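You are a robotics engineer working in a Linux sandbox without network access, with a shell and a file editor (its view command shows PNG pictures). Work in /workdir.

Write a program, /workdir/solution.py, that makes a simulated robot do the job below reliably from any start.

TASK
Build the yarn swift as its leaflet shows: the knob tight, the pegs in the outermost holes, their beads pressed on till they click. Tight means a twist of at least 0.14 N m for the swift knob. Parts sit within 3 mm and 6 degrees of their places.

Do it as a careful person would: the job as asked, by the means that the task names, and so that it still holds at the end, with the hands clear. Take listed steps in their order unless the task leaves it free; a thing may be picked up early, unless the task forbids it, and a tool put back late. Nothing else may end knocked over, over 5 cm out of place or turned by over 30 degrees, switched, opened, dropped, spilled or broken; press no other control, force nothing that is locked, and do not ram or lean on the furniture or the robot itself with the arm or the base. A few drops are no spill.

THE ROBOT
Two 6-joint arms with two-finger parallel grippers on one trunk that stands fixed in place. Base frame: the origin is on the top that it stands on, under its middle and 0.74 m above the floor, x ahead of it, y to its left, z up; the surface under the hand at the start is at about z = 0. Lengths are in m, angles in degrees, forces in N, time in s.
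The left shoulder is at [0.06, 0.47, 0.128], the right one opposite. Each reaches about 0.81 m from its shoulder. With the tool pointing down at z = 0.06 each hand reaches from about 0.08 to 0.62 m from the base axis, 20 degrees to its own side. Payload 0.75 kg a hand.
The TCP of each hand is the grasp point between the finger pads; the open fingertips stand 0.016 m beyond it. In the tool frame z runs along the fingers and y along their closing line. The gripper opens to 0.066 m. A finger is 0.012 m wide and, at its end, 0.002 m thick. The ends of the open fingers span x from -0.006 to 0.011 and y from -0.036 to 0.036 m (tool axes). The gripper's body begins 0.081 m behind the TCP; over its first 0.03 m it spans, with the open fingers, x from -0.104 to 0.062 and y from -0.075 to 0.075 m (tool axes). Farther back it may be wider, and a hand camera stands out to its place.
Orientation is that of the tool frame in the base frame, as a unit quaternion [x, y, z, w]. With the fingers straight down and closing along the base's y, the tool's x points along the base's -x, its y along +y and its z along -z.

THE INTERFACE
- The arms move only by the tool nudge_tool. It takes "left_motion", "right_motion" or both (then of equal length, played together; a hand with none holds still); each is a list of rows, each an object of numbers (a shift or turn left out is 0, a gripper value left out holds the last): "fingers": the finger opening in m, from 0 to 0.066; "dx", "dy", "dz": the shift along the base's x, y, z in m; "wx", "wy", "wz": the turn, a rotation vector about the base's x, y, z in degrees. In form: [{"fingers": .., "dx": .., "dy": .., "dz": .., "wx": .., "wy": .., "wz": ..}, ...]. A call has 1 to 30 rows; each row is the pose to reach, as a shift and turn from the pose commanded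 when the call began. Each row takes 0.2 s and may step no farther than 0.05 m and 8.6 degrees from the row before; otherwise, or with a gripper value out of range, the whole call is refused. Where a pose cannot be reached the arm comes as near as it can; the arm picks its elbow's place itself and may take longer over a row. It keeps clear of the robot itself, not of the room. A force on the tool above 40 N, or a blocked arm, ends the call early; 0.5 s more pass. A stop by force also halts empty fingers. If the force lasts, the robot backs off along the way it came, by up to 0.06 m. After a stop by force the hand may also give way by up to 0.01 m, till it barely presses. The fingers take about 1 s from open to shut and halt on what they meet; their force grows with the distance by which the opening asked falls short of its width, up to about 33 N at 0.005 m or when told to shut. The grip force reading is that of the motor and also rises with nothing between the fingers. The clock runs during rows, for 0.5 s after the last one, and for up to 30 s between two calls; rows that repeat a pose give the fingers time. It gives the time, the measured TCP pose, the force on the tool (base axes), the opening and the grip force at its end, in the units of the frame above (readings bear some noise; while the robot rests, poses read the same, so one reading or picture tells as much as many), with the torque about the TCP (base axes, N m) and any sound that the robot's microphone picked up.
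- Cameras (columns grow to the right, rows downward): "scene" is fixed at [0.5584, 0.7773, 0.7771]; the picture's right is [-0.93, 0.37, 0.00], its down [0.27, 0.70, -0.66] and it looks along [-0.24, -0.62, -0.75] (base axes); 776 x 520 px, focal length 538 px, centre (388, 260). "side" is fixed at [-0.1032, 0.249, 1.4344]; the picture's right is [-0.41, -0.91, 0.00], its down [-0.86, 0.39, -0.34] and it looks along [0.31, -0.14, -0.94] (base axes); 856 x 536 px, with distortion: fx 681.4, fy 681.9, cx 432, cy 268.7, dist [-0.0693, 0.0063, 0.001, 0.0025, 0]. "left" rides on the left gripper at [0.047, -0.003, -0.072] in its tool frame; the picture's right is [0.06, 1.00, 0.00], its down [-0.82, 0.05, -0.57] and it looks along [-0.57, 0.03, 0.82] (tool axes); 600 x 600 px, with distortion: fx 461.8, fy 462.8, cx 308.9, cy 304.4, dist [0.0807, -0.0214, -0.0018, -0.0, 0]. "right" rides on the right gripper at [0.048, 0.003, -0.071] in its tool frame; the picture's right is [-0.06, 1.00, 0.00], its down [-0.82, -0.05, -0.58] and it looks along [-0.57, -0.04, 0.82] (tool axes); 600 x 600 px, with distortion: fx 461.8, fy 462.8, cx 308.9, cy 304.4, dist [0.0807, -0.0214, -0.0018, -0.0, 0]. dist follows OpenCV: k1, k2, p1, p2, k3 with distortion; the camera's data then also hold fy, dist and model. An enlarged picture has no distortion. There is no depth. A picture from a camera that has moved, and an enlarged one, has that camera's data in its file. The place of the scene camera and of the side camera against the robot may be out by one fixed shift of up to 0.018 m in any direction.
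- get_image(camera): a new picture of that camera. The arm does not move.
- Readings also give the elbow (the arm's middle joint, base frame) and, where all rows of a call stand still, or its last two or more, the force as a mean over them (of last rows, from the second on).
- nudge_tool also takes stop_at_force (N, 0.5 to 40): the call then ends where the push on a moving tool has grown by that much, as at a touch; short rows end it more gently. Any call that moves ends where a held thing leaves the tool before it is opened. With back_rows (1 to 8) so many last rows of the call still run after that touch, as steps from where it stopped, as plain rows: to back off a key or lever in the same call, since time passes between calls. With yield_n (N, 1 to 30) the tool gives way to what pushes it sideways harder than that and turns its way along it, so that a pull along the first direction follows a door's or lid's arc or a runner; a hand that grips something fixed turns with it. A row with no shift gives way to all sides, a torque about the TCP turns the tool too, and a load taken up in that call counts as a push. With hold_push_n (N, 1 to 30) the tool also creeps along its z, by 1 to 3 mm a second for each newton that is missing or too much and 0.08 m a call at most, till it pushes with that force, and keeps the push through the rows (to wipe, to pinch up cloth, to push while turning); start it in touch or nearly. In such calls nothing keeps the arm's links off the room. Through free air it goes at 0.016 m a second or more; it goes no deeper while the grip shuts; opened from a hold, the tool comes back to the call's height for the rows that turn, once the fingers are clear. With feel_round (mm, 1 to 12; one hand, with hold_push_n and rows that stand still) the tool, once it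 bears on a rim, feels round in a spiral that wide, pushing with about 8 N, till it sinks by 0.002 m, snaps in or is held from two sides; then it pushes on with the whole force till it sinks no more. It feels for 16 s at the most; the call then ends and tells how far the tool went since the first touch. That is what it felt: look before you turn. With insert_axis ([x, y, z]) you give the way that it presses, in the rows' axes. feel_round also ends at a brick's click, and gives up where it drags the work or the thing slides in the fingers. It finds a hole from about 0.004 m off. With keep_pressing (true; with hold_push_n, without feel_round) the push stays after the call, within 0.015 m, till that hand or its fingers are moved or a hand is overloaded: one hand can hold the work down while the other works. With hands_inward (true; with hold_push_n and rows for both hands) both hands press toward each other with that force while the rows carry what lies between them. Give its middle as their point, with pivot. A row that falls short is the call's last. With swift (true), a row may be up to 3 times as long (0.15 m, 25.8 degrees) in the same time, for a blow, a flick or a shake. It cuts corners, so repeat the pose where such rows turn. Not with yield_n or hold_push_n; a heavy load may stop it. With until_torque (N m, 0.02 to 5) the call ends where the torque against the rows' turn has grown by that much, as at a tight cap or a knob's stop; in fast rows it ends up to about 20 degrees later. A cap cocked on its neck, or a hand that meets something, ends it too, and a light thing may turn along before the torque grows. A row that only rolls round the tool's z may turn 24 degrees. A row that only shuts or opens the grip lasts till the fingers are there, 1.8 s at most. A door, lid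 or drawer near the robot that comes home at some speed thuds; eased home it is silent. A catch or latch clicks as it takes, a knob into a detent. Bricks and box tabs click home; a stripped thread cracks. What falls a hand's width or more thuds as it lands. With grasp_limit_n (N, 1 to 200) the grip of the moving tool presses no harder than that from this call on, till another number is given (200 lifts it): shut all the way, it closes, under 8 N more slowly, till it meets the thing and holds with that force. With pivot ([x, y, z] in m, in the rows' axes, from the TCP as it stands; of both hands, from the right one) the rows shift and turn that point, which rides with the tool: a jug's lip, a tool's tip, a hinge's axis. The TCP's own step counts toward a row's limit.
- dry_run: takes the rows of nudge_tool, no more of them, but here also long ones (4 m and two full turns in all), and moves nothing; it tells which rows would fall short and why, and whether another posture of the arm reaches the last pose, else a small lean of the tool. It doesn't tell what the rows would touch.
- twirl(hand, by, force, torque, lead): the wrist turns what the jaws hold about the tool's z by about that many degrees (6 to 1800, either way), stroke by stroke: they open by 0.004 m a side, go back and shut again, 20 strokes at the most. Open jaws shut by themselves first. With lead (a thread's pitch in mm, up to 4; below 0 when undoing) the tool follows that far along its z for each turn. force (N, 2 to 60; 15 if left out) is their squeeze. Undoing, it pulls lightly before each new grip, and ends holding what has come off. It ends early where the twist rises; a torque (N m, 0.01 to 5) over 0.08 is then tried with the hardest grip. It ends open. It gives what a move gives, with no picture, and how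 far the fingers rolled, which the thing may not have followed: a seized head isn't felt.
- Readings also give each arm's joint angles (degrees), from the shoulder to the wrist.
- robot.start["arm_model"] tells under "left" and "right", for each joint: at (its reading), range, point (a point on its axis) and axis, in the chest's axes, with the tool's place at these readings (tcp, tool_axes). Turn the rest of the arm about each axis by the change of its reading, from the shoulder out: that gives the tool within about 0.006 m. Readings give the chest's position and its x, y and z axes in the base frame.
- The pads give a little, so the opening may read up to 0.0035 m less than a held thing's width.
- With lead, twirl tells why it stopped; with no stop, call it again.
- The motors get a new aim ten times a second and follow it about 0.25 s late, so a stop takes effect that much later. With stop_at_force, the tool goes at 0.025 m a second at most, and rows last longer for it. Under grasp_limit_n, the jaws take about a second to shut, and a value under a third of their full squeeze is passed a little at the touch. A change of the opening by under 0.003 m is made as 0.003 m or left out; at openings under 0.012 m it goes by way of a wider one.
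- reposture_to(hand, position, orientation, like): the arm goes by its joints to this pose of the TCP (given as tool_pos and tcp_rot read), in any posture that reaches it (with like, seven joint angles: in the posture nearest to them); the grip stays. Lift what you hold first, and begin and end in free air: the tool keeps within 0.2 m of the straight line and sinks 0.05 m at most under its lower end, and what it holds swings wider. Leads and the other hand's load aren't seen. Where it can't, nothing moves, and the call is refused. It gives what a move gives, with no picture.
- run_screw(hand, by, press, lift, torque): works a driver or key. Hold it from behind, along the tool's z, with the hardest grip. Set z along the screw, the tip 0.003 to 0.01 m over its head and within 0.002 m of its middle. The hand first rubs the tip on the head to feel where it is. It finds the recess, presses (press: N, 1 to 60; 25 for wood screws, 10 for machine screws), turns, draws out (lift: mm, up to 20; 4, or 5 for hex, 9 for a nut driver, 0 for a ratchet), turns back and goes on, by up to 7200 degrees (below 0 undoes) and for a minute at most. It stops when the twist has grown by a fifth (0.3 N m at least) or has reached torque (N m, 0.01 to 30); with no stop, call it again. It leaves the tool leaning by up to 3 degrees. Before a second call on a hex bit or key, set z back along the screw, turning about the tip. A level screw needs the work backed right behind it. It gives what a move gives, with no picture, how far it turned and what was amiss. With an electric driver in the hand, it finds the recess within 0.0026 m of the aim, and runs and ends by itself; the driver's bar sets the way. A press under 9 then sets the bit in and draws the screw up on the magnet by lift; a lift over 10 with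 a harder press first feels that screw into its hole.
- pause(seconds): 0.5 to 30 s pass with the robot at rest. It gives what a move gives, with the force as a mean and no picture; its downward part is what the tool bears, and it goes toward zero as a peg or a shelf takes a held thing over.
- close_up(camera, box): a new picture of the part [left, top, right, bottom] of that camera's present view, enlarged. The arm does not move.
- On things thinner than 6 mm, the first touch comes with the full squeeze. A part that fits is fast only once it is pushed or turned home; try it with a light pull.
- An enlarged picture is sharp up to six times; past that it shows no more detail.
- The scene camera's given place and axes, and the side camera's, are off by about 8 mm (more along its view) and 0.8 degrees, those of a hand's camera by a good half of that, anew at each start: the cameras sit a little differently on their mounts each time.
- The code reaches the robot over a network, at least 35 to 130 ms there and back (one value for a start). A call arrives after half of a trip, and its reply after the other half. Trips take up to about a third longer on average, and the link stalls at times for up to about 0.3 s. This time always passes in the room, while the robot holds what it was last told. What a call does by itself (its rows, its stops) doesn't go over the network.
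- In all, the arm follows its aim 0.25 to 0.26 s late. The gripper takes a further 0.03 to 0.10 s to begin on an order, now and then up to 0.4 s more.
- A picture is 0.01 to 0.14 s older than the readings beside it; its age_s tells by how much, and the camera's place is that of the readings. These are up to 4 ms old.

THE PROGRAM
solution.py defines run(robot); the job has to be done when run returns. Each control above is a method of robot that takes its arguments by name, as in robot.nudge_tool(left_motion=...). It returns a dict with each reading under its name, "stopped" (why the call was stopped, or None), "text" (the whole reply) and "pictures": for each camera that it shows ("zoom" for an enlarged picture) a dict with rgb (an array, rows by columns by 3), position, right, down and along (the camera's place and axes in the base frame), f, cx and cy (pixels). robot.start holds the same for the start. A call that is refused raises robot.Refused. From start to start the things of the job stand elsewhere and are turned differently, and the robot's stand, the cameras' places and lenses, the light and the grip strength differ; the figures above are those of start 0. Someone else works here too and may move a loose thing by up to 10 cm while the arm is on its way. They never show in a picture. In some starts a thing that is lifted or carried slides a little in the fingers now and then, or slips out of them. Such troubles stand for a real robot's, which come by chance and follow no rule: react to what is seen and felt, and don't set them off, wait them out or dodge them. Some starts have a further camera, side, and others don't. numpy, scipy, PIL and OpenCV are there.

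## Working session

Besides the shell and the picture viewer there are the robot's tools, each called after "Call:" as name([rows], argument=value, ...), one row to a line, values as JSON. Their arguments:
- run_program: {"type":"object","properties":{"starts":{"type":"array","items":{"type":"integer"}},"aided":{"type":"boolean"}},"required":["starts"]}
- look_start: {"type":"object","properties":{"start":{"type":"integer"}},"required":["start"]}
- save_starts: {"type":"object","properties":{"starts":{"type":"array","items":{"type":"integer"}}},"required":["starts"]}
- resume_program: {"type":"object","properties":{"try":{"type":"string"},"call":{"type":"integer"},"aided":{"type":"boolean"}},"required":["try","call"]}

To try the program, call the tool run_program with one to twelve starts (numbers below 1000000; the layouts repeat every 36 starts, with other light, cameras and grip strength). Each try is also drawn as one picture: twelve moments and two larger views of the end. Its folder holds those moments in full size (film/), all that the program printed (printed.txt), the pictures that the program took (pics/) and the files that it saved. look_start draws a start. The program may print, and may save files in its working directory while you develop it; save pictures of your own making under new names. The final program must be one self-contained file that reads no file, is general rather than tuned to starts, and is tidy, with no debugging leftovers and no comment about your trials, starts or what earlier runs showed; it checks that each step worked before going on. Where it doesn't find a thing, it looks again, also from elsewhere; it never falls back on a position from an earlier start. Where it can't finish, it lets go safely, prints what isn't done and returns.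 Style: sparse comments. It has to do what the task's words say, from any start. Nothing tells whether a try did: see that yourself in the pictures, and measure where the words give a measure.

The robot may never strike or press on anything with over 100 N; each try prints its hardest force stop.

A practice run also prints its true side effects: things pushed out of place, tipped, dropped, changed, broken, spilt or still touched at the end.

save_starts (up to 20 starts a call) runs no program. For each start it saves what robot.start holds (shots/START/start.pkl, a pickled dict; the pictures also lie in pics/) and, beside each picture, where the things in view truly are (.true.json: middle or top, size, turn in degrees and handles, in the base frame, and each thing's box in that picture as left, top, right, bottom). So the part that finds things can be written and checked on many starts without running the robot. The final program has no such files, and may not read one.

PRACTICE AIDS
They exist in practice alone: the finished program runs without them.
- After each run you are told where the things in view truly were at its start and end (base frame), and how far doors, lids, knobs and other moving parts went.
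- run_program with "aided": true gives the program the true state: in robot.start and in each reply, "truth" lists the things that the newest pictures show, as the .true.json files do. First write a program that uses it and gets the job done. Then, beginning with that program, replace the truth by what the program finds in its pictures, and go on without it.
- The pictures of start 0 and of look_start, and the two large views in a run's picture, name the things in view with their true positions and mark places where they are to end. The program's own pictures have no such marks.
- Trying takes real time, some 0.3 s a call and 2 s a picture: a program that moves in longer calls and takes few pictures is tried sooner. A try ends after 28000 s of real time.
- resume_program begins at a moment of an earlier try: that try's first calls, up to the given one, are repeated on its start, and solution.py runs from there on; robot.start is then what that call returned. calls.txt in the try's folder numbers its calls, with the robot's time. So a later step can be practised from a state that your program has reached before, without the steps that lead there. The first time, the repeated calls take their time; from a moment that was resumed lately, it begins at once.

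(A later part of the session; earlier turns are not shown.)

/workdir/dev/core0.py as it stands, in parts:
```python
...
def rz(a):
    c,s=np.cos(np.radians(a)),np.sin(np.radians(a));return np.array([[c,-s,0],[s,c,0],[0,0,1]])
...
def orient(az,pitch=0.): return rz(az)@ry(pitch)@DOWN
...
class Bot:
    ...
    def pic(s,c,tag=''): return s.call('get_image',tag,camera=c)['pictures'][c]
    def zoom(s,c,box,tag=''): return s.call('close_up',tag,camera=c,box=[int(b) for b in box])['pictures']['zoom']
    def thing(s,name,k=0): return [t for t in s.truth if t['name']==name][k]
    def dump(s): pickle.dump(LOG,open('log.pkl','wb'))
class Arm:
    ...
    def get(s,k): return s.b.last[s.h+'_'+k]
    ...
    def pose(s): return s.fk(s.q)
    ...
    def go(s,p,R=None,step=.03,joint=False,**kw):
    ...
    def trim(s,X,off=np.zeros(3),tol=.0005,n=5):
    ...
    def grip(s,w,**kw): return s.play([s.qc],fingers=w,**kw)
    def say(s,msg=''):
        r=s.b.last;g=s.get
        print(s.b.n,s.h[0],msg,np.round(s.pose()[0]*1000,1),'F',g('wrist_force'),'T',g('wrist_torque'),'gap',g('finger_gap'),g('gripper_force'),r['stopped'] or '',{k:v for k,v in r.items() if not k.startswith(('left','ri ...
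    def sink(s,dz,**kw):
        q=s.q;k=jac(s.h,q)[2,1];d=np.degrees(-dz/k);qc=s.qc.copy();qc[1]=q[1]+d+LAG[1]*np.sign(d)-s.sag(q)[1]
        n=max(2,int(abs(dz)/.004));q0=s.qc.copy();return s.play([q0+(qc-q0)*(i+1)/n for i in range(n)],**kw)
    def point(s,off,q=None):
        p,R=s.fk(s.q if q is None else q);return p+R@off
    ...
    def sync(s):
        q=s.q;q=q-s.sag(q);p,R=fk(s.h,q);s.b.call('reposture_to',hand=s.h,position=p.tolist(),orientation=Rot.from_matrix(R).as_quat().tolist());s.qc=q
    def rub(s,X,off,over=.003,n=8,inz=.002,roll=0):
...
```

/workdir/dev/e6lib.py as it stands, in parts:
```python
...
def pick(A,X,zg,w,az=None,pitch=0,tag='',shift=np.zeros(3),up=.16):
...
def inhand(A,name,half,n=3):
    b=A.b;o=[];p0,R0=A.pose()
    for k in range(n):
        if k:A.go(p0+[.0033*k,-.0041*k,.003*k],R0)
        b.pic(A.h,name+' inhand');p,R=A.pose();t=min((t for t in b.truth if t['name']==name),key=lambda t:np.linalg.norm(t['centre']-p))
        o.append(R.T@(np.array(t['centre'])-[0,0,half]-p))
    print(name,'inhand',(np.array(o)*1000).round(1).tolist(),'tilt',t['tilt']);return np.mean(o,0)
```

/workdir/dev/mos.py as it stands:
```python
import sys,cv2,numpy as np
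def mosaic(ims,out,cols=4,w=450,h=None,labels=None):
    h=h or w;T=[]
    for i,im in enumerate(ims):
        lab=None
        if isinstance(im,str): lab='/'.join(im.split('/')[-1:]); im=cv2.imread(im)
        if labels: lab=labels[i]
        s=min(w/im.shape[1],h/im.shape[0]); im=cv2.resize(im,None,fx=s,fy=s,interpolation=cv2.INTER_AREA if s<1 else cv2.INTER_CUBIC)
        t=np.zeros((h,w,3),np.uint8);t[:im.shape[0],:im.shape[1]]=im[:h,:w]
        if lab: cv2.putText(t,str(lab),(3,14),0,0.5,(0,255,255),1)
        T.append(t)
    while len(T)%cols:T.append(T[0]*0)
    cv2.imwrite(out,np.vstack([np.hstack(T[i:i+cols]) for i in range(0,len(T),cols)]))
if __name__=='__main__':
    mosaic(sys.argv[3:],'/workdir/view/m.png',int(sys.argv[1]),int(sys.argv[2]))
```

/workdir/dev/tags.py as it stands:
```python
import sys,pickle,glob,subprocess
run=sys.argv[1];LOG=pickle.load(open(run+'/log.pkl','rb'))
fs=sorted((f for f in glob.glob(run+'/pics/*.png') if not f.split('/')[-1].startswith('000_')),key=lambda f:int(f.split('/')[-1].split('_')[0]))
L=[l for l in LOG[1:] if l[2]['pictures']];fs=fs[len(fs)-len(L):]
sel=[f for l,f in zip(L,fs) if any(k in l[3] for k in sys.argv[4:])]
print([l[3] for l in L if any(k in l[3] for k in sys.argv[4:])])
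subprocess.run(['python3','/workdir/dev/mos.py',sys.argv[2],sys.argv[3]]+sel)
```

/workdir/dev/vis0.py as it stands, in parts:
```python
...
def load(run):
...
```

```bash
cd /workdir
grep -c -i crack runs/019_start1/*.txt; python3 - <<'EOF'
import pickle
for r in('018','019'):
  LOG=pickle.load(open('/workdir/runs/%s_start1/log.pkl'%r,'rb'));print([(d['n'],d['heard']) for n,k,d,t in LOG if 'heard' in d])
EOF
cat > dev/e12.py <<'EOF'
def hole(b,a0,r=.15):
    t=b.thing('teal swift arm');a=t['yaw']+90*round((a0-t['yaw'])/90);return np.array(t['centre'])*[1,1,0]+rz(a)@[r,0,0]+[0,0,.0966],a
def run(robot):
    b=Bot(robot);L,R=b.L,b.R;A=R;name='swift peg';rng=np.random.default_rng(0)
    try:
        A.sync();L.sync()
        off,Rg=pick(R,np.array([.412,-.211,.009]),.062,.014,az=90,tag=name,up=.2)
        off=inhand(A,name,.0445);b.pic('scene');H,a=hole(b,-45)
        Ro=orient(45);T=H-Ro@off
        A.go(T+[0,0,.04],Ro,joint=True);b.pic('right','p');b.zoom('right',[200,50,400,250],'p')
        for k in range(10):
            d=np.r_[rng.normal(0,.0012,2),0];T=H+d-Ro@off
            A.go(T+[0,0,.025],Ro);A.go(T+[0,0,.006],Ro,step=.005);e0=A.point(off)-H;A.sink(e0[2]+.001);e1=A.point(off)-H;A.sink(.005);e2=A.point(off)-H
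            b.pic('right','p' if k<2 else '');H2,a=hole(b,-45)
            print(k,*[(rz(-a)@e*1000).round(1) for e in(e0,e1,e2)],A.get('wrist_force')[2],a);H=H2
        A.go(H-Ro@off+[0,0,.025],Ro);off=inhand(A,name,.0445);A.go(H-Ro@off+[0,0,.006],Ro,step=.005);print(A.rub(H,off))
        for k in range(3): A.sink(.006);print((A.point(off)-H)*1000);A.say()
        b.pic('right','p');A.grip(.03);A.go(A.pose()[0]+[0,0,.07]);b.pic('right','p');print([(t['centre'],t['tilt']) for t in b.truth if t['name']==name],b.n)
    finally: b.dump()
EOF
cat dev/core0.py dev/e6lib.py dev/e12.py > solution.py; tail -n 1 runs/019_start1/calls.txt
```

```text
runs/019_start1/calls.txt:0
runs/019_start1/printed.txt:0
[]
[]
253 343.3 s nudge_tool
```

Call:
resume_program(try="019_start1", call=253, aided=true)

```text
start 1: the program ran to its end; ended at 417 s after 86 calls; force stops 0; side effects: none; picture: runs/020_start1/film.png
truly, at the start (base frame, m): swift foot middle [0.252, 0.006, 0.059], turned 89.0 degrees; turned column middle [0.406, -0.078, 0.025], turned -20.0 degrees; bearing ring middle [0.288, -0.284, 0.005], turned 8.0 degrees; brass collar middle [0.253, -0.229, 0.005], turned 179.0 degrees; teal swift arm middle [0.296, 0.134, 0.008], turned 180.0 degrees; orange swift arm middle [0.153, 0.296, 0.008], turned -20.0 degrees; swift peg middle [0.412, -0.211, 0.054], turned -90.0 degrees; swift peg middle [0.412, -0.261, 0.054], turned -90.0 degrees; swift peg middle [0.412, -0.311, 0.054], turned -90.0 degrees; swift peg middle [0.412, -0.361, 0.054], turned -90.0 degrees; swift knob middle [0.257, -0.133, 0.01], turned -53.0 degrees; peg bead middle [0.267, -0.345, 0.012], turned -6.0 degrees; peg bead middle [0.58, -0.272, 0.012], turned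 -42.0 degrees; peg bead middle [0.148, -0.345, 0.012], turned 131.0 degrees; peg bead middle [0.314, -0.221, 0.012], turned -97.0 degrees; black two-by-two sloped brick middle [0.348, 0.491, 0.012], turned 89.0 degrees
truly, at the end (base frame, m): swift foot middle [0.253, 0.003, 0.059], turned 71.0 degrees; turned column middle [0.252, 0.003, 0.047], turned -21.0 degrees; teal swift arm middle [0.252, 0.003, 0.089], turned 130.0 degrees; orange swift arm middle [0.252, 0.003, 0.089], turned -140.0 degrees; swift peg middle [0.349, -0.112, 0.13], turned -133.0 degrees; swift peg middle [0.409, -0.262, 0.054], turned -89.0 degrees; swift peg middle [0.41, -0.312, 0.054], turned -89.0 degrees; swift peg middle [0.411, -0.362, 0.054], turned -89.0 degrees; swift knob middle [0.253, 0.003, 0.117], turned -94.0 degrees; peg bead middle [0.267, -0.345, 0.012], turned -6.0 degrees; peg bead middle [0.58, -0.272, 0.012], turned -42.0 degrees; peg bead middle [0.148, -0.345, 0.012], turned 131.0 degrees; peg bead middle [0.314, -0.221, 0.012], turned -97.0 degrees; peg holder middle [0.41, -0.287, 0.01], turned -89.0 degrees; white two-by-two brick middle [0.416, 0.455, 0.012], turned 87.0 degrees; black two-by-two sloped brick middle [0.348, 0.491, 0.012], turned 89.0 degrees
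9 r swift peg grip [-0.9 -0.7 -0.2] [ 410.8 -211.8   69.9] F [-1.6, -2.1, 3.0] T [0.09, -0.03, -0.09] gap 0.0126 32.9  
swift peg inhand [[-0.5, 1.1, 60.8], [-0.7, 0.5, 61.1], [-0.3, 0.7, 60.1]] tilt 0
0 [-1.   0.2  3.6] [-0.4 -1.  -1.7] [-0.2 -1.9 -6.1] 3.9 -43.0
1 [ 1.6 -0.7  5.6] [ 1.4 -2.3 -3.4] [ 1.6 -1.6 -6.8] 0.9 -43.0
2 [-0.5 -0.4  6.5] [ 0.5 -0.5 -4.6] [ 0.7 -1.4 -7.8] 2.9 -44.0
3 [-1.   1.1  3.8] [-0.7 -0.8 -5.7] [-0.5 -0.7 -9.9] 0.8 -44.0
4 [-0.1 -2.1  6.4] [-0.1 -2.4 -3.2] [-0.  -3.4 -6.5] 1.7 -45.0
5 [-1.4 -1.2  6.8] [-1.5 -2.7 -2.9] [-1.1 -2.8 -7.3] -0.8 -46.0
6 [-1.8 -0.5  6.1] [-2.3 -2.1 -3.9] [-2.4 -2.5 -6.5] 5.4 -47.0
7 [ 0.9 -2.4  1.4] [ 1.6 -2.9 -1.7] [ 2.  -4.5 -6.2] -0.7 -48.0
8 [-0.3 -0.4  8.3] [ 0.8 -1.7 -4.5] [ 0.7 -1.6 -8.2] 3.6 -48.0
9 [-0.2  0.5  6.8] [-0.7 -1.3 -2.3] [-1.  -2.5 -7.6] -2.3 -49.0
swift peg inhand [[-0.8, 0.6, 60.6], [-0.8, 1.0, 60.6], [-1.1, 0.4, 60.8]] tilt 1
(np.True_, [(-0.7, -0.1, 6.4), (-1.1, -0.8, -5.0)])
[-1.8432 -1.2276 -9.993 ]
80 r  [ 349.7 -110.9  147.3] F [-1.0, -1.5, 1.5] T [0.01, -0.01, 0.14] gap 0.0126 32.9  
[ -2.1081  -1.6362 -15.6844]
81 r  [ 350.  -110.8  141.5] F [-3.9, -4.9, 2.3] T [0.03, -0.15, 0.03] gap 0.0126 33.1  
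[ -1.6293  -1.4697 -18.3561]
82 r  [ 350.6 -110.3  138.9] F [-4.9, -7.4, 4.5] T [0.2, 0.02, 0.06] gap 0.0126 32.9  
[([0.349, -0.112, 0.13], 0), ([0.409, -0.262, 0.054], 0), ([0.41, -0.312, 0.054], 0), ([0.411, -0.362, 0.054], 0)] 86
```

```bash
cd /workdir; python3 - <<'EOF'
import re
s=open('dev/tags.py').read().replace("any(k in l[3] for k in sys.argv[4:])","any((k[1:]==l[3] if k[0]=='=' else k in l[3]) for k in sys.argv[4:])")
open('dev/tags.py','w').write(s)
EOF
python3 dev/tags.py runs/020_start1 4 400 =p 'peg grip' 'peg held'
```

```text
['swift peg grip', 'swift peg held', 'p', 'p', 'p', 'p', 'p', 'p']
```

View /workdir/view/m.png

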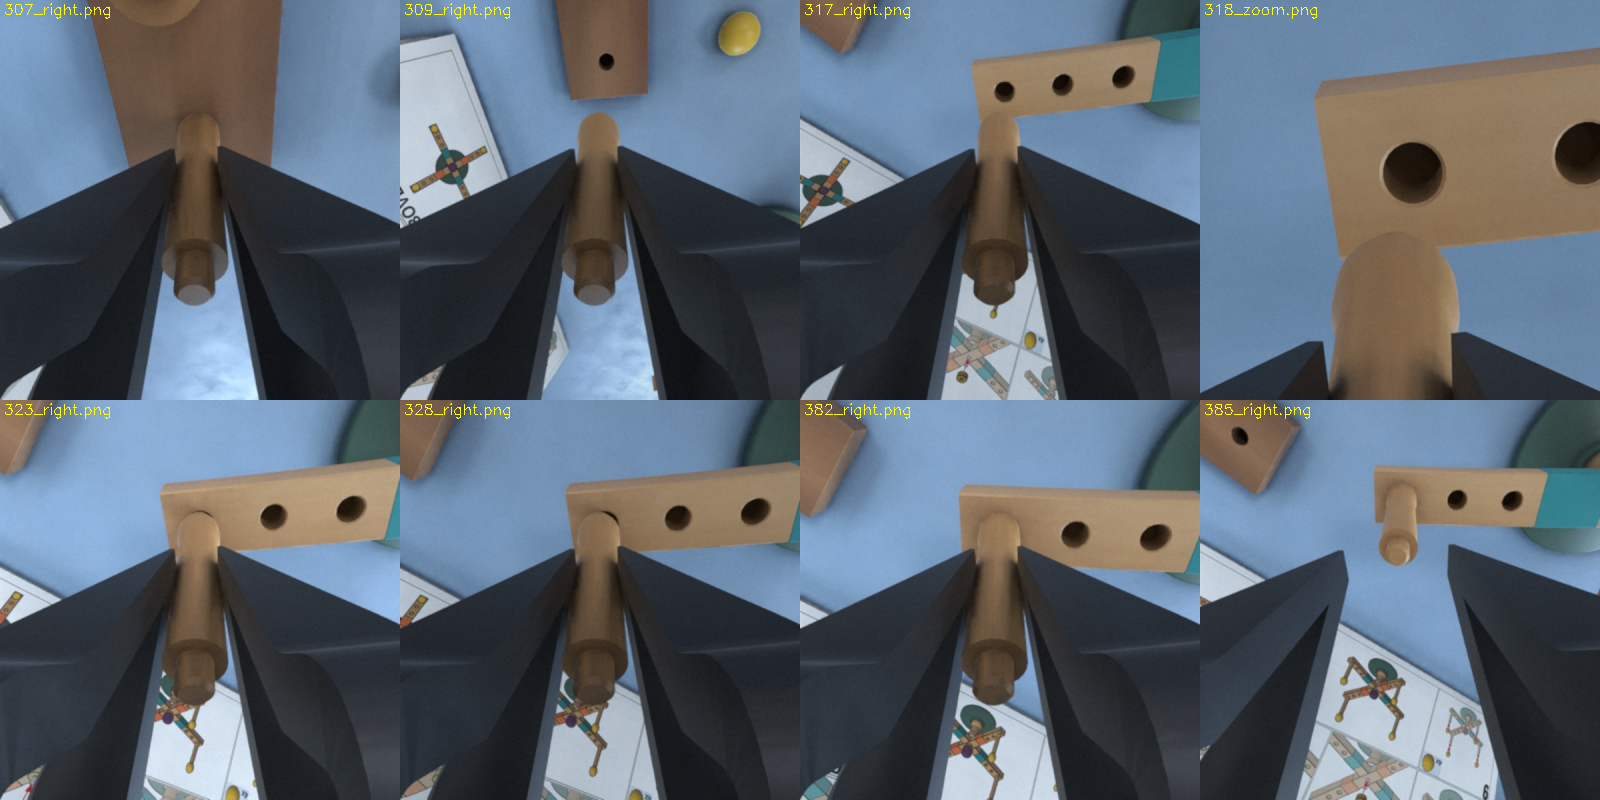

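```bash
cd /workdir; cat > dev/e13.py <<'EOF'
def run(robot):
    b=Bot(robot);L,R=b.L,b.R;A=R;name='peg bead';rng=np.random.default_rng(0)
    def peg():
        b.pic('scene');t=max((t for t in b.truth if t['name']=='swift peg'),key=lambda t:t['centre'][2]);f=b.thing('swift foot')
        print('   peg',t['centre'],t['tilt'],'foot',f['centre'],f['tilt'],'bead',[(t['centre'],t['tilt']) for t in b.truth if t['name']==name and t['centre'][2]>.05]);return np.array(t['centre'])+[0,0,.0445]
    try:
        A.sync();L.sync();A.go(A.pose()[0]*[1,1,0]+[0,0,.24]);A.go([.267,-.345,.22],orient(40),joint=True)
        off,Rg=pick(R,np.array([.267,-.345,0]),.019,.026,az=40,tag=name,up=.22)
        off=inhand(A,name,.012);H=peg()
        L.go([.2,.2,.13],orient(-60,45),joint=True)
        Ro=orient(50);T=H-Ro@off
        A.go(T+[0,0,.04],Ro,joint=True);b.pic('right','p');b.pic('left','p');print('call',b.n,off.tolist())
        A.go(T+[0,0,.008],Ro,step=.005);print(A.trim(H,off,tol=.0007));b.pic('right','p')
        for k in range(8):
            A.sink(.004+.002*k);print(k,((A.point(off)-H)*1000).round(1),A.get('wrist_force'),b.last.get('heard'));peg()
            if k%3==1:b.pic('right','p')
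            if b.last.get('heard') or b.thing('swift foot')['tilt']>2:break
        A.go(T+[0,0,-.008],Ro,step=.005);A.grip(.04);A.go(T+[0,0,.04]);peg();b.pic('right','p')
    finally: b.dump()
EOF
cat dev/core0.py dev/e6lib.py dev/e13.py > solution.py; tail -n 1 runs/020_start1/calls.txt
```

```text
339 416.6 s get_image
```

Call:
resume_program(try="020_start1", call=339, aided=true)

```text
start 1: the program ran to its end; ended at 454 s after 48 calls; force stops 0; side effects: none; picture: runs/021_start1/film.png
truly, at the start (base frame, m): swift foot middle [0.252, 0.006, 0.059], turned 89.0 degrees; turned column middle [0.406, -0.078, 0.025], turned -20.0 degrees; bearing ring middle [0.288, -0.284, 0.005], turned 8.0 degrees; brass collar middle [0.253, -0.229, 0.005], turned 179.0 degrees; teal swift arm middle [0.296, 0.134, 0.008], turned 180.0 degrees; orange swift arm middle [0.153, 0.296, 0.008], turned -20.0 degrees; swift peg middle [0.412, -0.211, 0.054], turned -90.0 degrees; swift peg middle [0.412, -0.261, 0.054], turned -90.0 degrees; swift peg middle [0.412, -0.311, 0.054], turned -90.0 degrees; swift peg middle [0.412, -0.361, 0.054], turned -90.0 degrees; swift knob middle [0.257, -0.133, 0.01], turned -53.0 degrees; peg bead middle [0.267, -0.345, 0.012], turned -6.0 degrees; peg bead middle [0.58, -0.272, 0.012], turned -42.0 degrees; peg bead middle [0.148, -0.345, 0.012], turned 131.0 degrees; peg bead middle [0.314, -0.221, 0.012], turned -97.0 degrees; black two-by-two sloped brick middle [0.348, 0.491, 0.012], turned 89.0 degrees
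truly, at the end (base frame, m): swift foot middle [0.253, 0.003, 0.059], turned 71.0 degrees; turned column middle [0.253, 0.003, 0.047], turned -22.0 degrees; bearing ring middle [0.253, 0.004, 0.077], turned 9.0 degrees; teal swift arm middle [0.253, 0.004, 0.089], turned 127.0 degrees; orange swift arm middle [0.253, 0.004, 0.089], turned -142.0 degrees; swift peg middle [0.344, -0.116, 0.13], turned -131.0 degrees; swift peg middle [0.409, -0.262, 0.054], turned -89.0 degrees; swift peg middle [0.41, -0.312, 0.054], turned -89.0 degrees; swift peg middle [0.411, -0.362, 0.054], turned -89.0 degrees; swift knob middle [0.253, 0.003, 0.117], turned -94.0 degrees; peg bead middle [0.347, -0.112, 0.182], turned 11.0 degrees; peg bead middle [0.58, -0.272, 0.012], turned -42.0 degrees; peg bead middle [0.148, -0.345, 0.012], turned 131.0 degrees; peg bead middle [0.314, -0.221, 0.012], turned -97.0 degrees; peg holder middle [0.41, -0.287, 0.01], turned -89.0 degrees; yarn swift leaflet middle [0.599, -0.017, 0.133], turned -86.0 degrees
10 r peg bead grip [ 0.2 -0.6 -0.1] [ 266.1 -346.1   17.4] F [-0.8, -2.2, 2.8] T [0.09, -0.1, -0.12] gap 0.0241 32.9  
peg bead inhand [[-0.5, 0.7, 16.1], [-0.2, 0.5, 17.3], [-0.3, 0.4, 16.9]] tilt 0
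   peg [0.349, -0.112, 0.13] 0 foot [0.253, 0.003, 0.059] 0 bead [([0.269, -0.355, 0.221], 0)]
call 23 [-0.0003375036999185117, 0.0005163270599094479, 0.016801475723983546]
[(-1.1, -0.5), (-0.7, 0.1), (-0.7, 0.1), (0.3, 0.4)]
0 [ 0.7  1.1 -0.5] [-1.2, -1.4, 0.8] None
   peg [0.349, -0.112, 0.129] 0 foot [0.253, 0.003, 0.059] 0 bead [([0.35, -0.11, 0.185], 0)]
1 [ 0.6  1.3 -5.4] [-1.3, -2.6, 2.3] None
   peg [0.349, -0.112, 0.124] 0 foot [0.253, 0.003, 0.059] 0 bead [([0.35, -0.11, 0.181], 1)]
2 [ 1.   1.9 -7.8] [-6.4, -8.1, 2.5] None
   peg [0.35, -0.111, 0.122] 0 foot [0.253, 0.003, 0.059] 0 bead [([0.351, -0.11, 0.178], 2)]
3 [  1.8   2.5 -11.2] [-2.2, -2.3, 8.7] None
   peg [0.349, -0.112, 0.122] 2 foot [0.253, 0.003, 0.059] 0 bead [([0.352, -0.108, 0.175], 25)]
4 [  2.6   3.5 -14.8] [-2.1, -3.5, 9.2] None
   peg [0.349, -0.112, 0.12] 2 foot [0.253, 0.003, 0.059] 0 bead [([0.353, -0.107, 0.172], 27)]
5 [  4.6   2.4 -19.2] [-1.9, -3.6, 10.8] None
   peg [0.35, -0.114, 0.116] 3 foot [0.255, 0.001, 0.062] 3 bead [([0.355, -0.108, 0.168], 28)]
   peg [0.344, -0.116, 0.13] 0 foot [0.253, 0.003, 0.059] 0 bead [([0.347, -0.112, 0.182], 24)]
```

```bash
cd /workdir; python3 dev/tags.py runs/021_start1 4 400 =p 'bead held'
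```

```text
['peg bead held', 'p', 'p', 'p', 'p', 'p', 'p']
```

View /workdir/view/m.png

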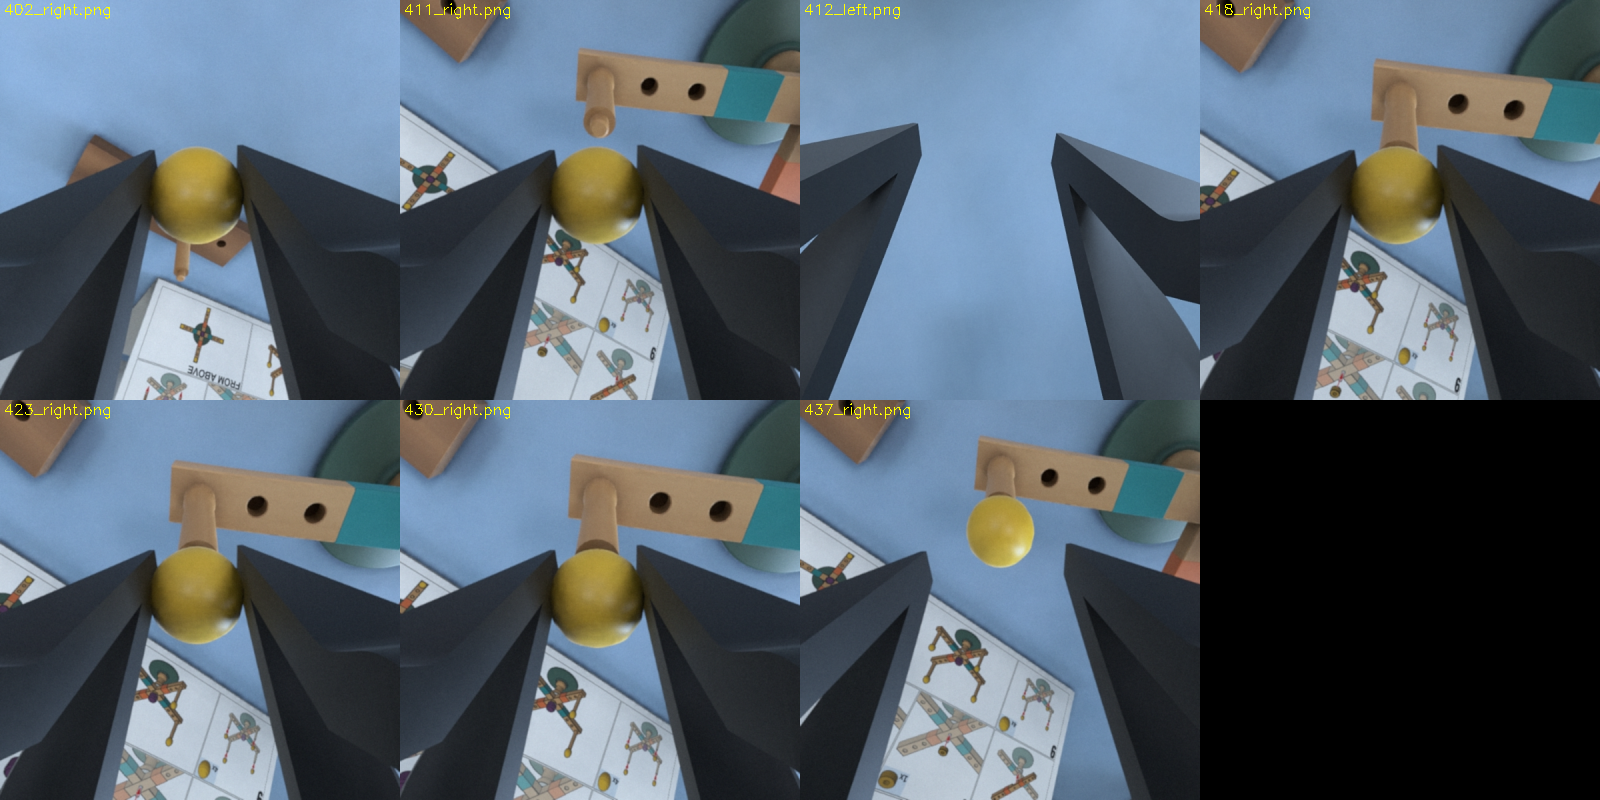

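```bash
cd /workdir; ls dev runs; wc -l dev/*.py; cat dev/core0.py
```

```text
dev:
a1.py
a2.py
a3.py
base0.py
c1.py
c2.py
c3.py
c4.py
core0.py
e1.py
e10.py
e11.py
e12.py
e13.py
e2.py
e3.py
e4.py
e5.py
e6.py
e6lib.py
e7.py
e8.py
e9.py
g1.py
kin.py
layouts.py
lg.py
lg2.py
lg3.py
mk.py
mos.py
tags.py
vis0.py

runs:
003_start1
004_start1
005_start1
006_start1
007_start1
008_start1
009_start1
010_start1
011_start1
012_start1
013_start1
014_start1
015_start1
016_start1
017_start1
018_start1
019_start1
020_start1
021_start1
   16 dev/a1.py
   23 dev/a2.py
   37 dev/a3.py
   59 dev/base0.py
   10 dev/c1.py
   40 dev/c2.py
   11 dev/c3.py
   38 dev/c4.py
  135 dev/core0.py
   27 dev/e1.py
   17 dev/e10.py
   22 dev/e11.py
   19 dev/e12.py
   19 dev/e13.py
   30 dev/e2.py
   32 dev/e3.py
   18 dev/e4.py
   16 dev/e5.py
   19 dev/e6.py
   38 dev/e6lib.py
   22 dev/e7.py
   15 dev/e8.py
   15 dev/e9.py
   42 dev/g1.py
   39 dev/kin.py
   18 dev/layouts.py
    8 dev/lg.py
   12 dev/lg2.py
   11 dev/lg3.py
    6 dev/mk.py
   15 dev/mos.py
    7 dev/tags.py
  167 dev/vis0.py
 1003 total
import numpy as np, cv2, pickle, time
from scipy.spatial.transform import Rotation as Rot
np.set_printoptions(precision=4,suppress=True,linewidth=200)
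DOWN=np.diag([-1.,1.,-1.]);Z=np.array([0,0,1.])
def rz(a):
    c,s=np.cos(np.radians(a)),np.sin(np.radians(a));return np.array([[c,-s,0],[s,c,0],[0,0,1]])
def ry(a):
    c,s=np.cos(np.radians(a)),np.sin(np.radians(a));return np.array([[c,0,s],[0,1,0],[-s,0,c]])
def rotv(w): return Rot.from_rotvec(np.radians(w)).as_matrix()
def vecr(R): return Rot.from_matrix(R).as_rotvec(degrees=True)
def orient(az,pitch=0.): return rz(az)@ry(pitch)@DOWN
SH={'left':np.array([.06,.47,.128]),'right':np.array([.06,-.47,.128])}
L1=np.hypot(.0596,.3);A1=np.arctan2(.0596,.3);L2=.3;L3=.1998
def fk(h,q,full=False):
    s=-1 if h=='left' else 1
    R1=rz(s*q[0]);R2=R1@ry(q[1]);E=SH[h]+R2@[.0596,0,.3];R3=R2@ry(q[2]);W=E+R3@[0,0,L2]
    R4=R3@rz(s*q[3]);R5=R4@ry(q[4]);R6=R5@rz(s*q[5]);p=W+R6[:,2]*L3
    if full: return p,R6,np.array([SH[h],SH[h],E,W,W,W]),np.array([s*R1[:,2],R2[:,1],R3[:,1],s*R4[:,2],R5[:,1],s*R6[:,2]])
    return p,R6
def ik(h,p,R):
    s=-1 if h=='left' else 1
    w=p-R[:,2]*L3-SH[h];a=np.degrees(np.arctan2(w[1],w[0]));r=np.hypot(w[0],w[1]);d=np.linalg.norm(w)
    c=np.clip((d*d-L1*L1-L2*L2)/(2*L1*L2),-1,1);e=np.arccos(c)
    q2=np.degrees(np.arctan2(r,w[2])-np.arctan2(L2*np.sin(e),L1+L2*np.cos(e))-A1);q3=np.degrees(e+A1)
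    M=(rz(a)@ry(q2+q3)).T@R
    return np.array([s*a,q2,q3,s*np.degrees(np.arctan2(M[1,2],M[0,2])),np.degrees(np.arccos(np.clip(M[2,2],-1,1))),s*np.degrees(np.arctan2(M[2,1],-M[2,0]))])
def jac(h,q):
    p,R,P,A=fk(h,q,True)
    return np.vstack([np.cross(A,p-P).T,A.T])
def azi(h,X): return np.degrees(np.arctan2(X[1]-SH[h][1],X[0]-SH[h][0]))
CAL1={'left':[0.84,0.35,-0.48,-4.93,-0.52,5.11,-0.32,-0.15,-0.07,-3.93,5.45,0.35,-2.99,-2.0,-1.76,0.31,-0.25,-0.84],
'right':[-0.24,0.31,0.2,2.37,1.36,1.49,-0.21,0.17,-0.01,-1.27,2.26,4.77,6.77,-3.52,1.1,0.18,-0.34,-0.24]}
LAG=np.array([.3,.55,.45,.2,.15,.33])
LOG=[]
CAM=np.array([.0475,0,-.072]);ALONG=np.array([-.574,0,.819])
def view_pose(X,dist,az,pitch,off=0.):
    R=orient(az,pitch); a=ry(off)@ALONG
    return np.array(X)-R@(CAM+a*dist),R
class Bot:
    def __init__(s,robot):
        s.r=robot; s.last=robot.start; s.n=0
        s.truth=robot.start.get('truth')
        LOG.append(('start',{}, s.strip(robot.start),''))
        s.L,s.R=Arm(s,'left'),Arm(s,'right')
    def strip(s,r):
        d={k:v for k,v in r.items() if k!='pictures'}
        d['pictures']={c:{k:v for k,v in p.items() if k!='rgb'} for c,p in r.get('pictures',{}).items()}
        return d
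    def call(s,name,tag='',**kw):
        r=getattr(s.r,name)(**kw); s.n+=1
        if 'left_tool_pos' in r: s.last=r
        if 'truth' in r: s.truth=r['truth']
        d=s.strip(r); d['n']=s.n; d['last']=s.strip(s.last); d['last'].pop('truth',None)
        d['qc']={a.h:a.qc.copy() for a in(s.L,s.R)}
        LOG.append((name,kw,d,tag)); return r
    def pic(s,c,tag=''): return s.call('get_image',tag,camera=c)['pictures'][c]
    def zoom(s,c,box,tag=''): return s.call('close_up',tag,camera=c,box=[int(b) for b in box])['pictures']['zoom']
    def thing(s,name,k=0): return [t for t in s.truth if t['name']==name][k]
    def dump(s): pickle.dump(LOG,open('log.pkl','wb'))
class Arm:
    def __init__(s,b,h):
        s.b,s.h=b,h;s.cal=np.array(CAL1[h]);s.qc=s.q-s.sag(s.q)
    def get(s,k): return s.b.last[s.h+'_'+k]
    @property
    def q(s): return ik(s.h,np.array(s.get('tool_pos')),Rot.from_quat(s.get('tcp_rot')).as_matrix())
    def sag(s,q):
        p,R,P,A=fk(s.h,q,True);return np.array([0,2*np.linalg.norm((P[3]-P[0])[:2]),.5,0,0,0])
    def fk(s,q):
        x=s.cal;p,R=fk(s.h,q+x[:6]);B=rotv(x[15:18]);return B@(p-SH[s.h])+SH[s.h]+x[12:15]/1000,B@R
    def ik(s,p,R):
        x=s.cal;B=rotv(x[15:18]);return ik(s.h,B.T@(p-SH[s.h]-x[12:15]/1000)+SH[s.h],B.T@R)-x[:6]
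    def pose(s): return s.fk(s.q)
    def play(s,qs,fingers=None,tag='',roll=0,**kw):
        if roll: qs=[q+np.eye(6)[5]*roll*(-1)**i*(i<len(qs)-1) for i,q in enumerate(qs)]
        for i in range(0,len(qs),30):
            p0,R0=fk(s.h,s.qc);rows=[]
            for q in qs[i:i+30]:
                p,R=fk(s.h,q);rows.append(dict(zip(('dx','dy','dz','wx','wy','wz'),map(float,np.r_[p-p0,vecr(R@R0.T)]))))
                if fingers is not None: rows[-1]['fingers']=float(fingers)
            s.qc=q.copy();r=s.b.call('nudge_tool',tag,**{s.h+'_motion':rows},**kw)
            if r['stopped']: s.qc=s.q;break
        return r
    def go(s,p,R=None,step=.03,joint=False,**kw):
        p0,R0=s.pose();R=R0 if R is None else R;p=np.array(p,float);w=vecr(R@R0.T);q0=s.q;q1=s.ik(p,R)
        n=int(max(2,np.ceil(np.linalg.norm(p-p0)/step),np.ceil(np.linalg.norm(w)/7)))
        if joint: n=int(max(n,abs(q1-q0).max()/4));qs=[q0+(q1-q0)*i/n for i in range(n+1)]
        else: qs=[s.ik(p0+(p-p0)*i/n,rotv(w*i/n)@R0) for i in range(n+1)]
        e=s.qc+s.sag(q0)-q0;out=[]
        for a,c in zip(qs[:-1],qs[1:]):
            e=np.clip(e+(c-a)*4,-LAG,LAG);out.append(c+e-s.sag(c))
        r=s.play(out,**kw);LOG[-1][2]['qt']=q1;s.err=(s.pose()[0]-p)*1000;return r
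    def relax(s):
        q=s.q;qc=q-s.sag(q);s.play([qc],tag='relax')
    def trim(s,X,off=np.zeros(3),tol=.0005,n=5):
        out=[];s.relax()
        for k in range(n+1):
            p,R=s.pose();e=(np.array(X)-p-R@off)[:2];out.append(tuple(np.round(e*1000,1).tolist()))
            if np.linalg.norm(e)<tol or k==n:break
            q=s.q;J=np.array([(lambda a:a[0]+a[1]@off)(s.fk(q+np.eye(6)[j]))-p-R@off for j in(3,4)]).T[:2]
            d=np.linalg.solve(J,e);qc=s.qc.copy()
            for j,x in zip((3,4),d):
                if abs(x)>.1: qc[j]=q[j]+x*.9+LAG[j]*np.sign(x)
            s.play([(s.qc+qc)/2,qc],tag='trim')
        return out
    def grip(s,w,**kw): return s.play([s.qc],fingers=w,**kw)
    def say(s,msg=''):
        r=s.b.last;g=s.get
        print(s.b.n,s.h[0],msg,np.round(s.pose()[0]*1000,1),'F',g('wrist_force'),'T',g('wrist_torque'),'gap',g('finger_gap'),g('gripper_force'),r['stopped'] or '',{k:v for k,v in r.items() if not k.startswith(('left','right','chest','stop')) and k not in('text','pictures','truth','stopped','clock')} or '')
    def sink(s,dz,**kw):
        q=s.q;k=jac(s.h,q)[2,1];d=np.degrees(-dz/k);qc=s.qc.copy();qc[1]=q[1]+d+LAG[1]*np.sign(d)-s.sag(q)[1]
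        n=max(2,int(abs(dz)/.004));q0=s.qc.copy();return s.play([q0+(qc-q0)*(i+1)/n for i in range(n)],**kw)
    def point(s,off,q=None):
        p,R=s.fk(s.q if q is None else q);return p+R@off
    def lean(s,e,off):
        q=s.q;P=s.point(off);J=np.array([s.point(off,q+np.eye(6)[j])-P for j in(3,4)]).T[:2];d=np.zeros(6);d[3:5]=np.linalg.solve(J,e);return d
    def sync(s):
        q=s.q;q=q-s.sag(q);p,R=fk(s.h,q);s.b.call('reposture_to',hand=s.h,position=p.tolist(),orientation=Rot.from_matrix(R).as_quat().tolist());s.qc=q
    def rub(s,X,off,over=.003,n=8,inz=.002,roll=0):
        out=[];lag=.0015;last=None
        for k in range(n+1):
            P=s.point(off);out.append(tuple(((P-X)*1000).round(1).tolist()))
            if P[2]<X[2]-inz or k==n: break
            q=s.q;e=X[:2]-P[:2];dist=np.linalg.norm(e);free=P[2]>X[2]+.002
            if last is not None:
                went=(P-last[0])[:2]@last[1]/(last[1]@last[1]);lag=np.clip(lag+(.001 if went<.4 else -.0007 if went>1.6 else 0),.0005,.005)
            if free: e=e*.5;last=None
            else:
                if dist<.0007: e=np.array([np.cos(k*2.4),np.sin(k*2.4)])*.001;dist=.001
                last=P,e;e=e*(1+lag/dist)
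            d=s.lean(e,off);qc=s.qc.copy();qc[3:5]=(s.qc+d if free else q+d+LAG*np.clip(d/.15,-1,1))[3:5]
            qc[1]=q[1]+np.degrees((P[2]-X[2]+over)/-jac(s.h,q)[2,1])+LAG[1]-s.sag(q)[1]
            q0=s.qc.copy();w=np.ones((6,6))*(np.arange(1,7)/6)[:,None]
            if free:w[:,3:5]=np.minimum(w[:,3:5]*3,1)
            s.play(list(q0+(qc-q0)*w),tag='rub',roll=roll)
        return P[2]<X[2]-inz,out
```

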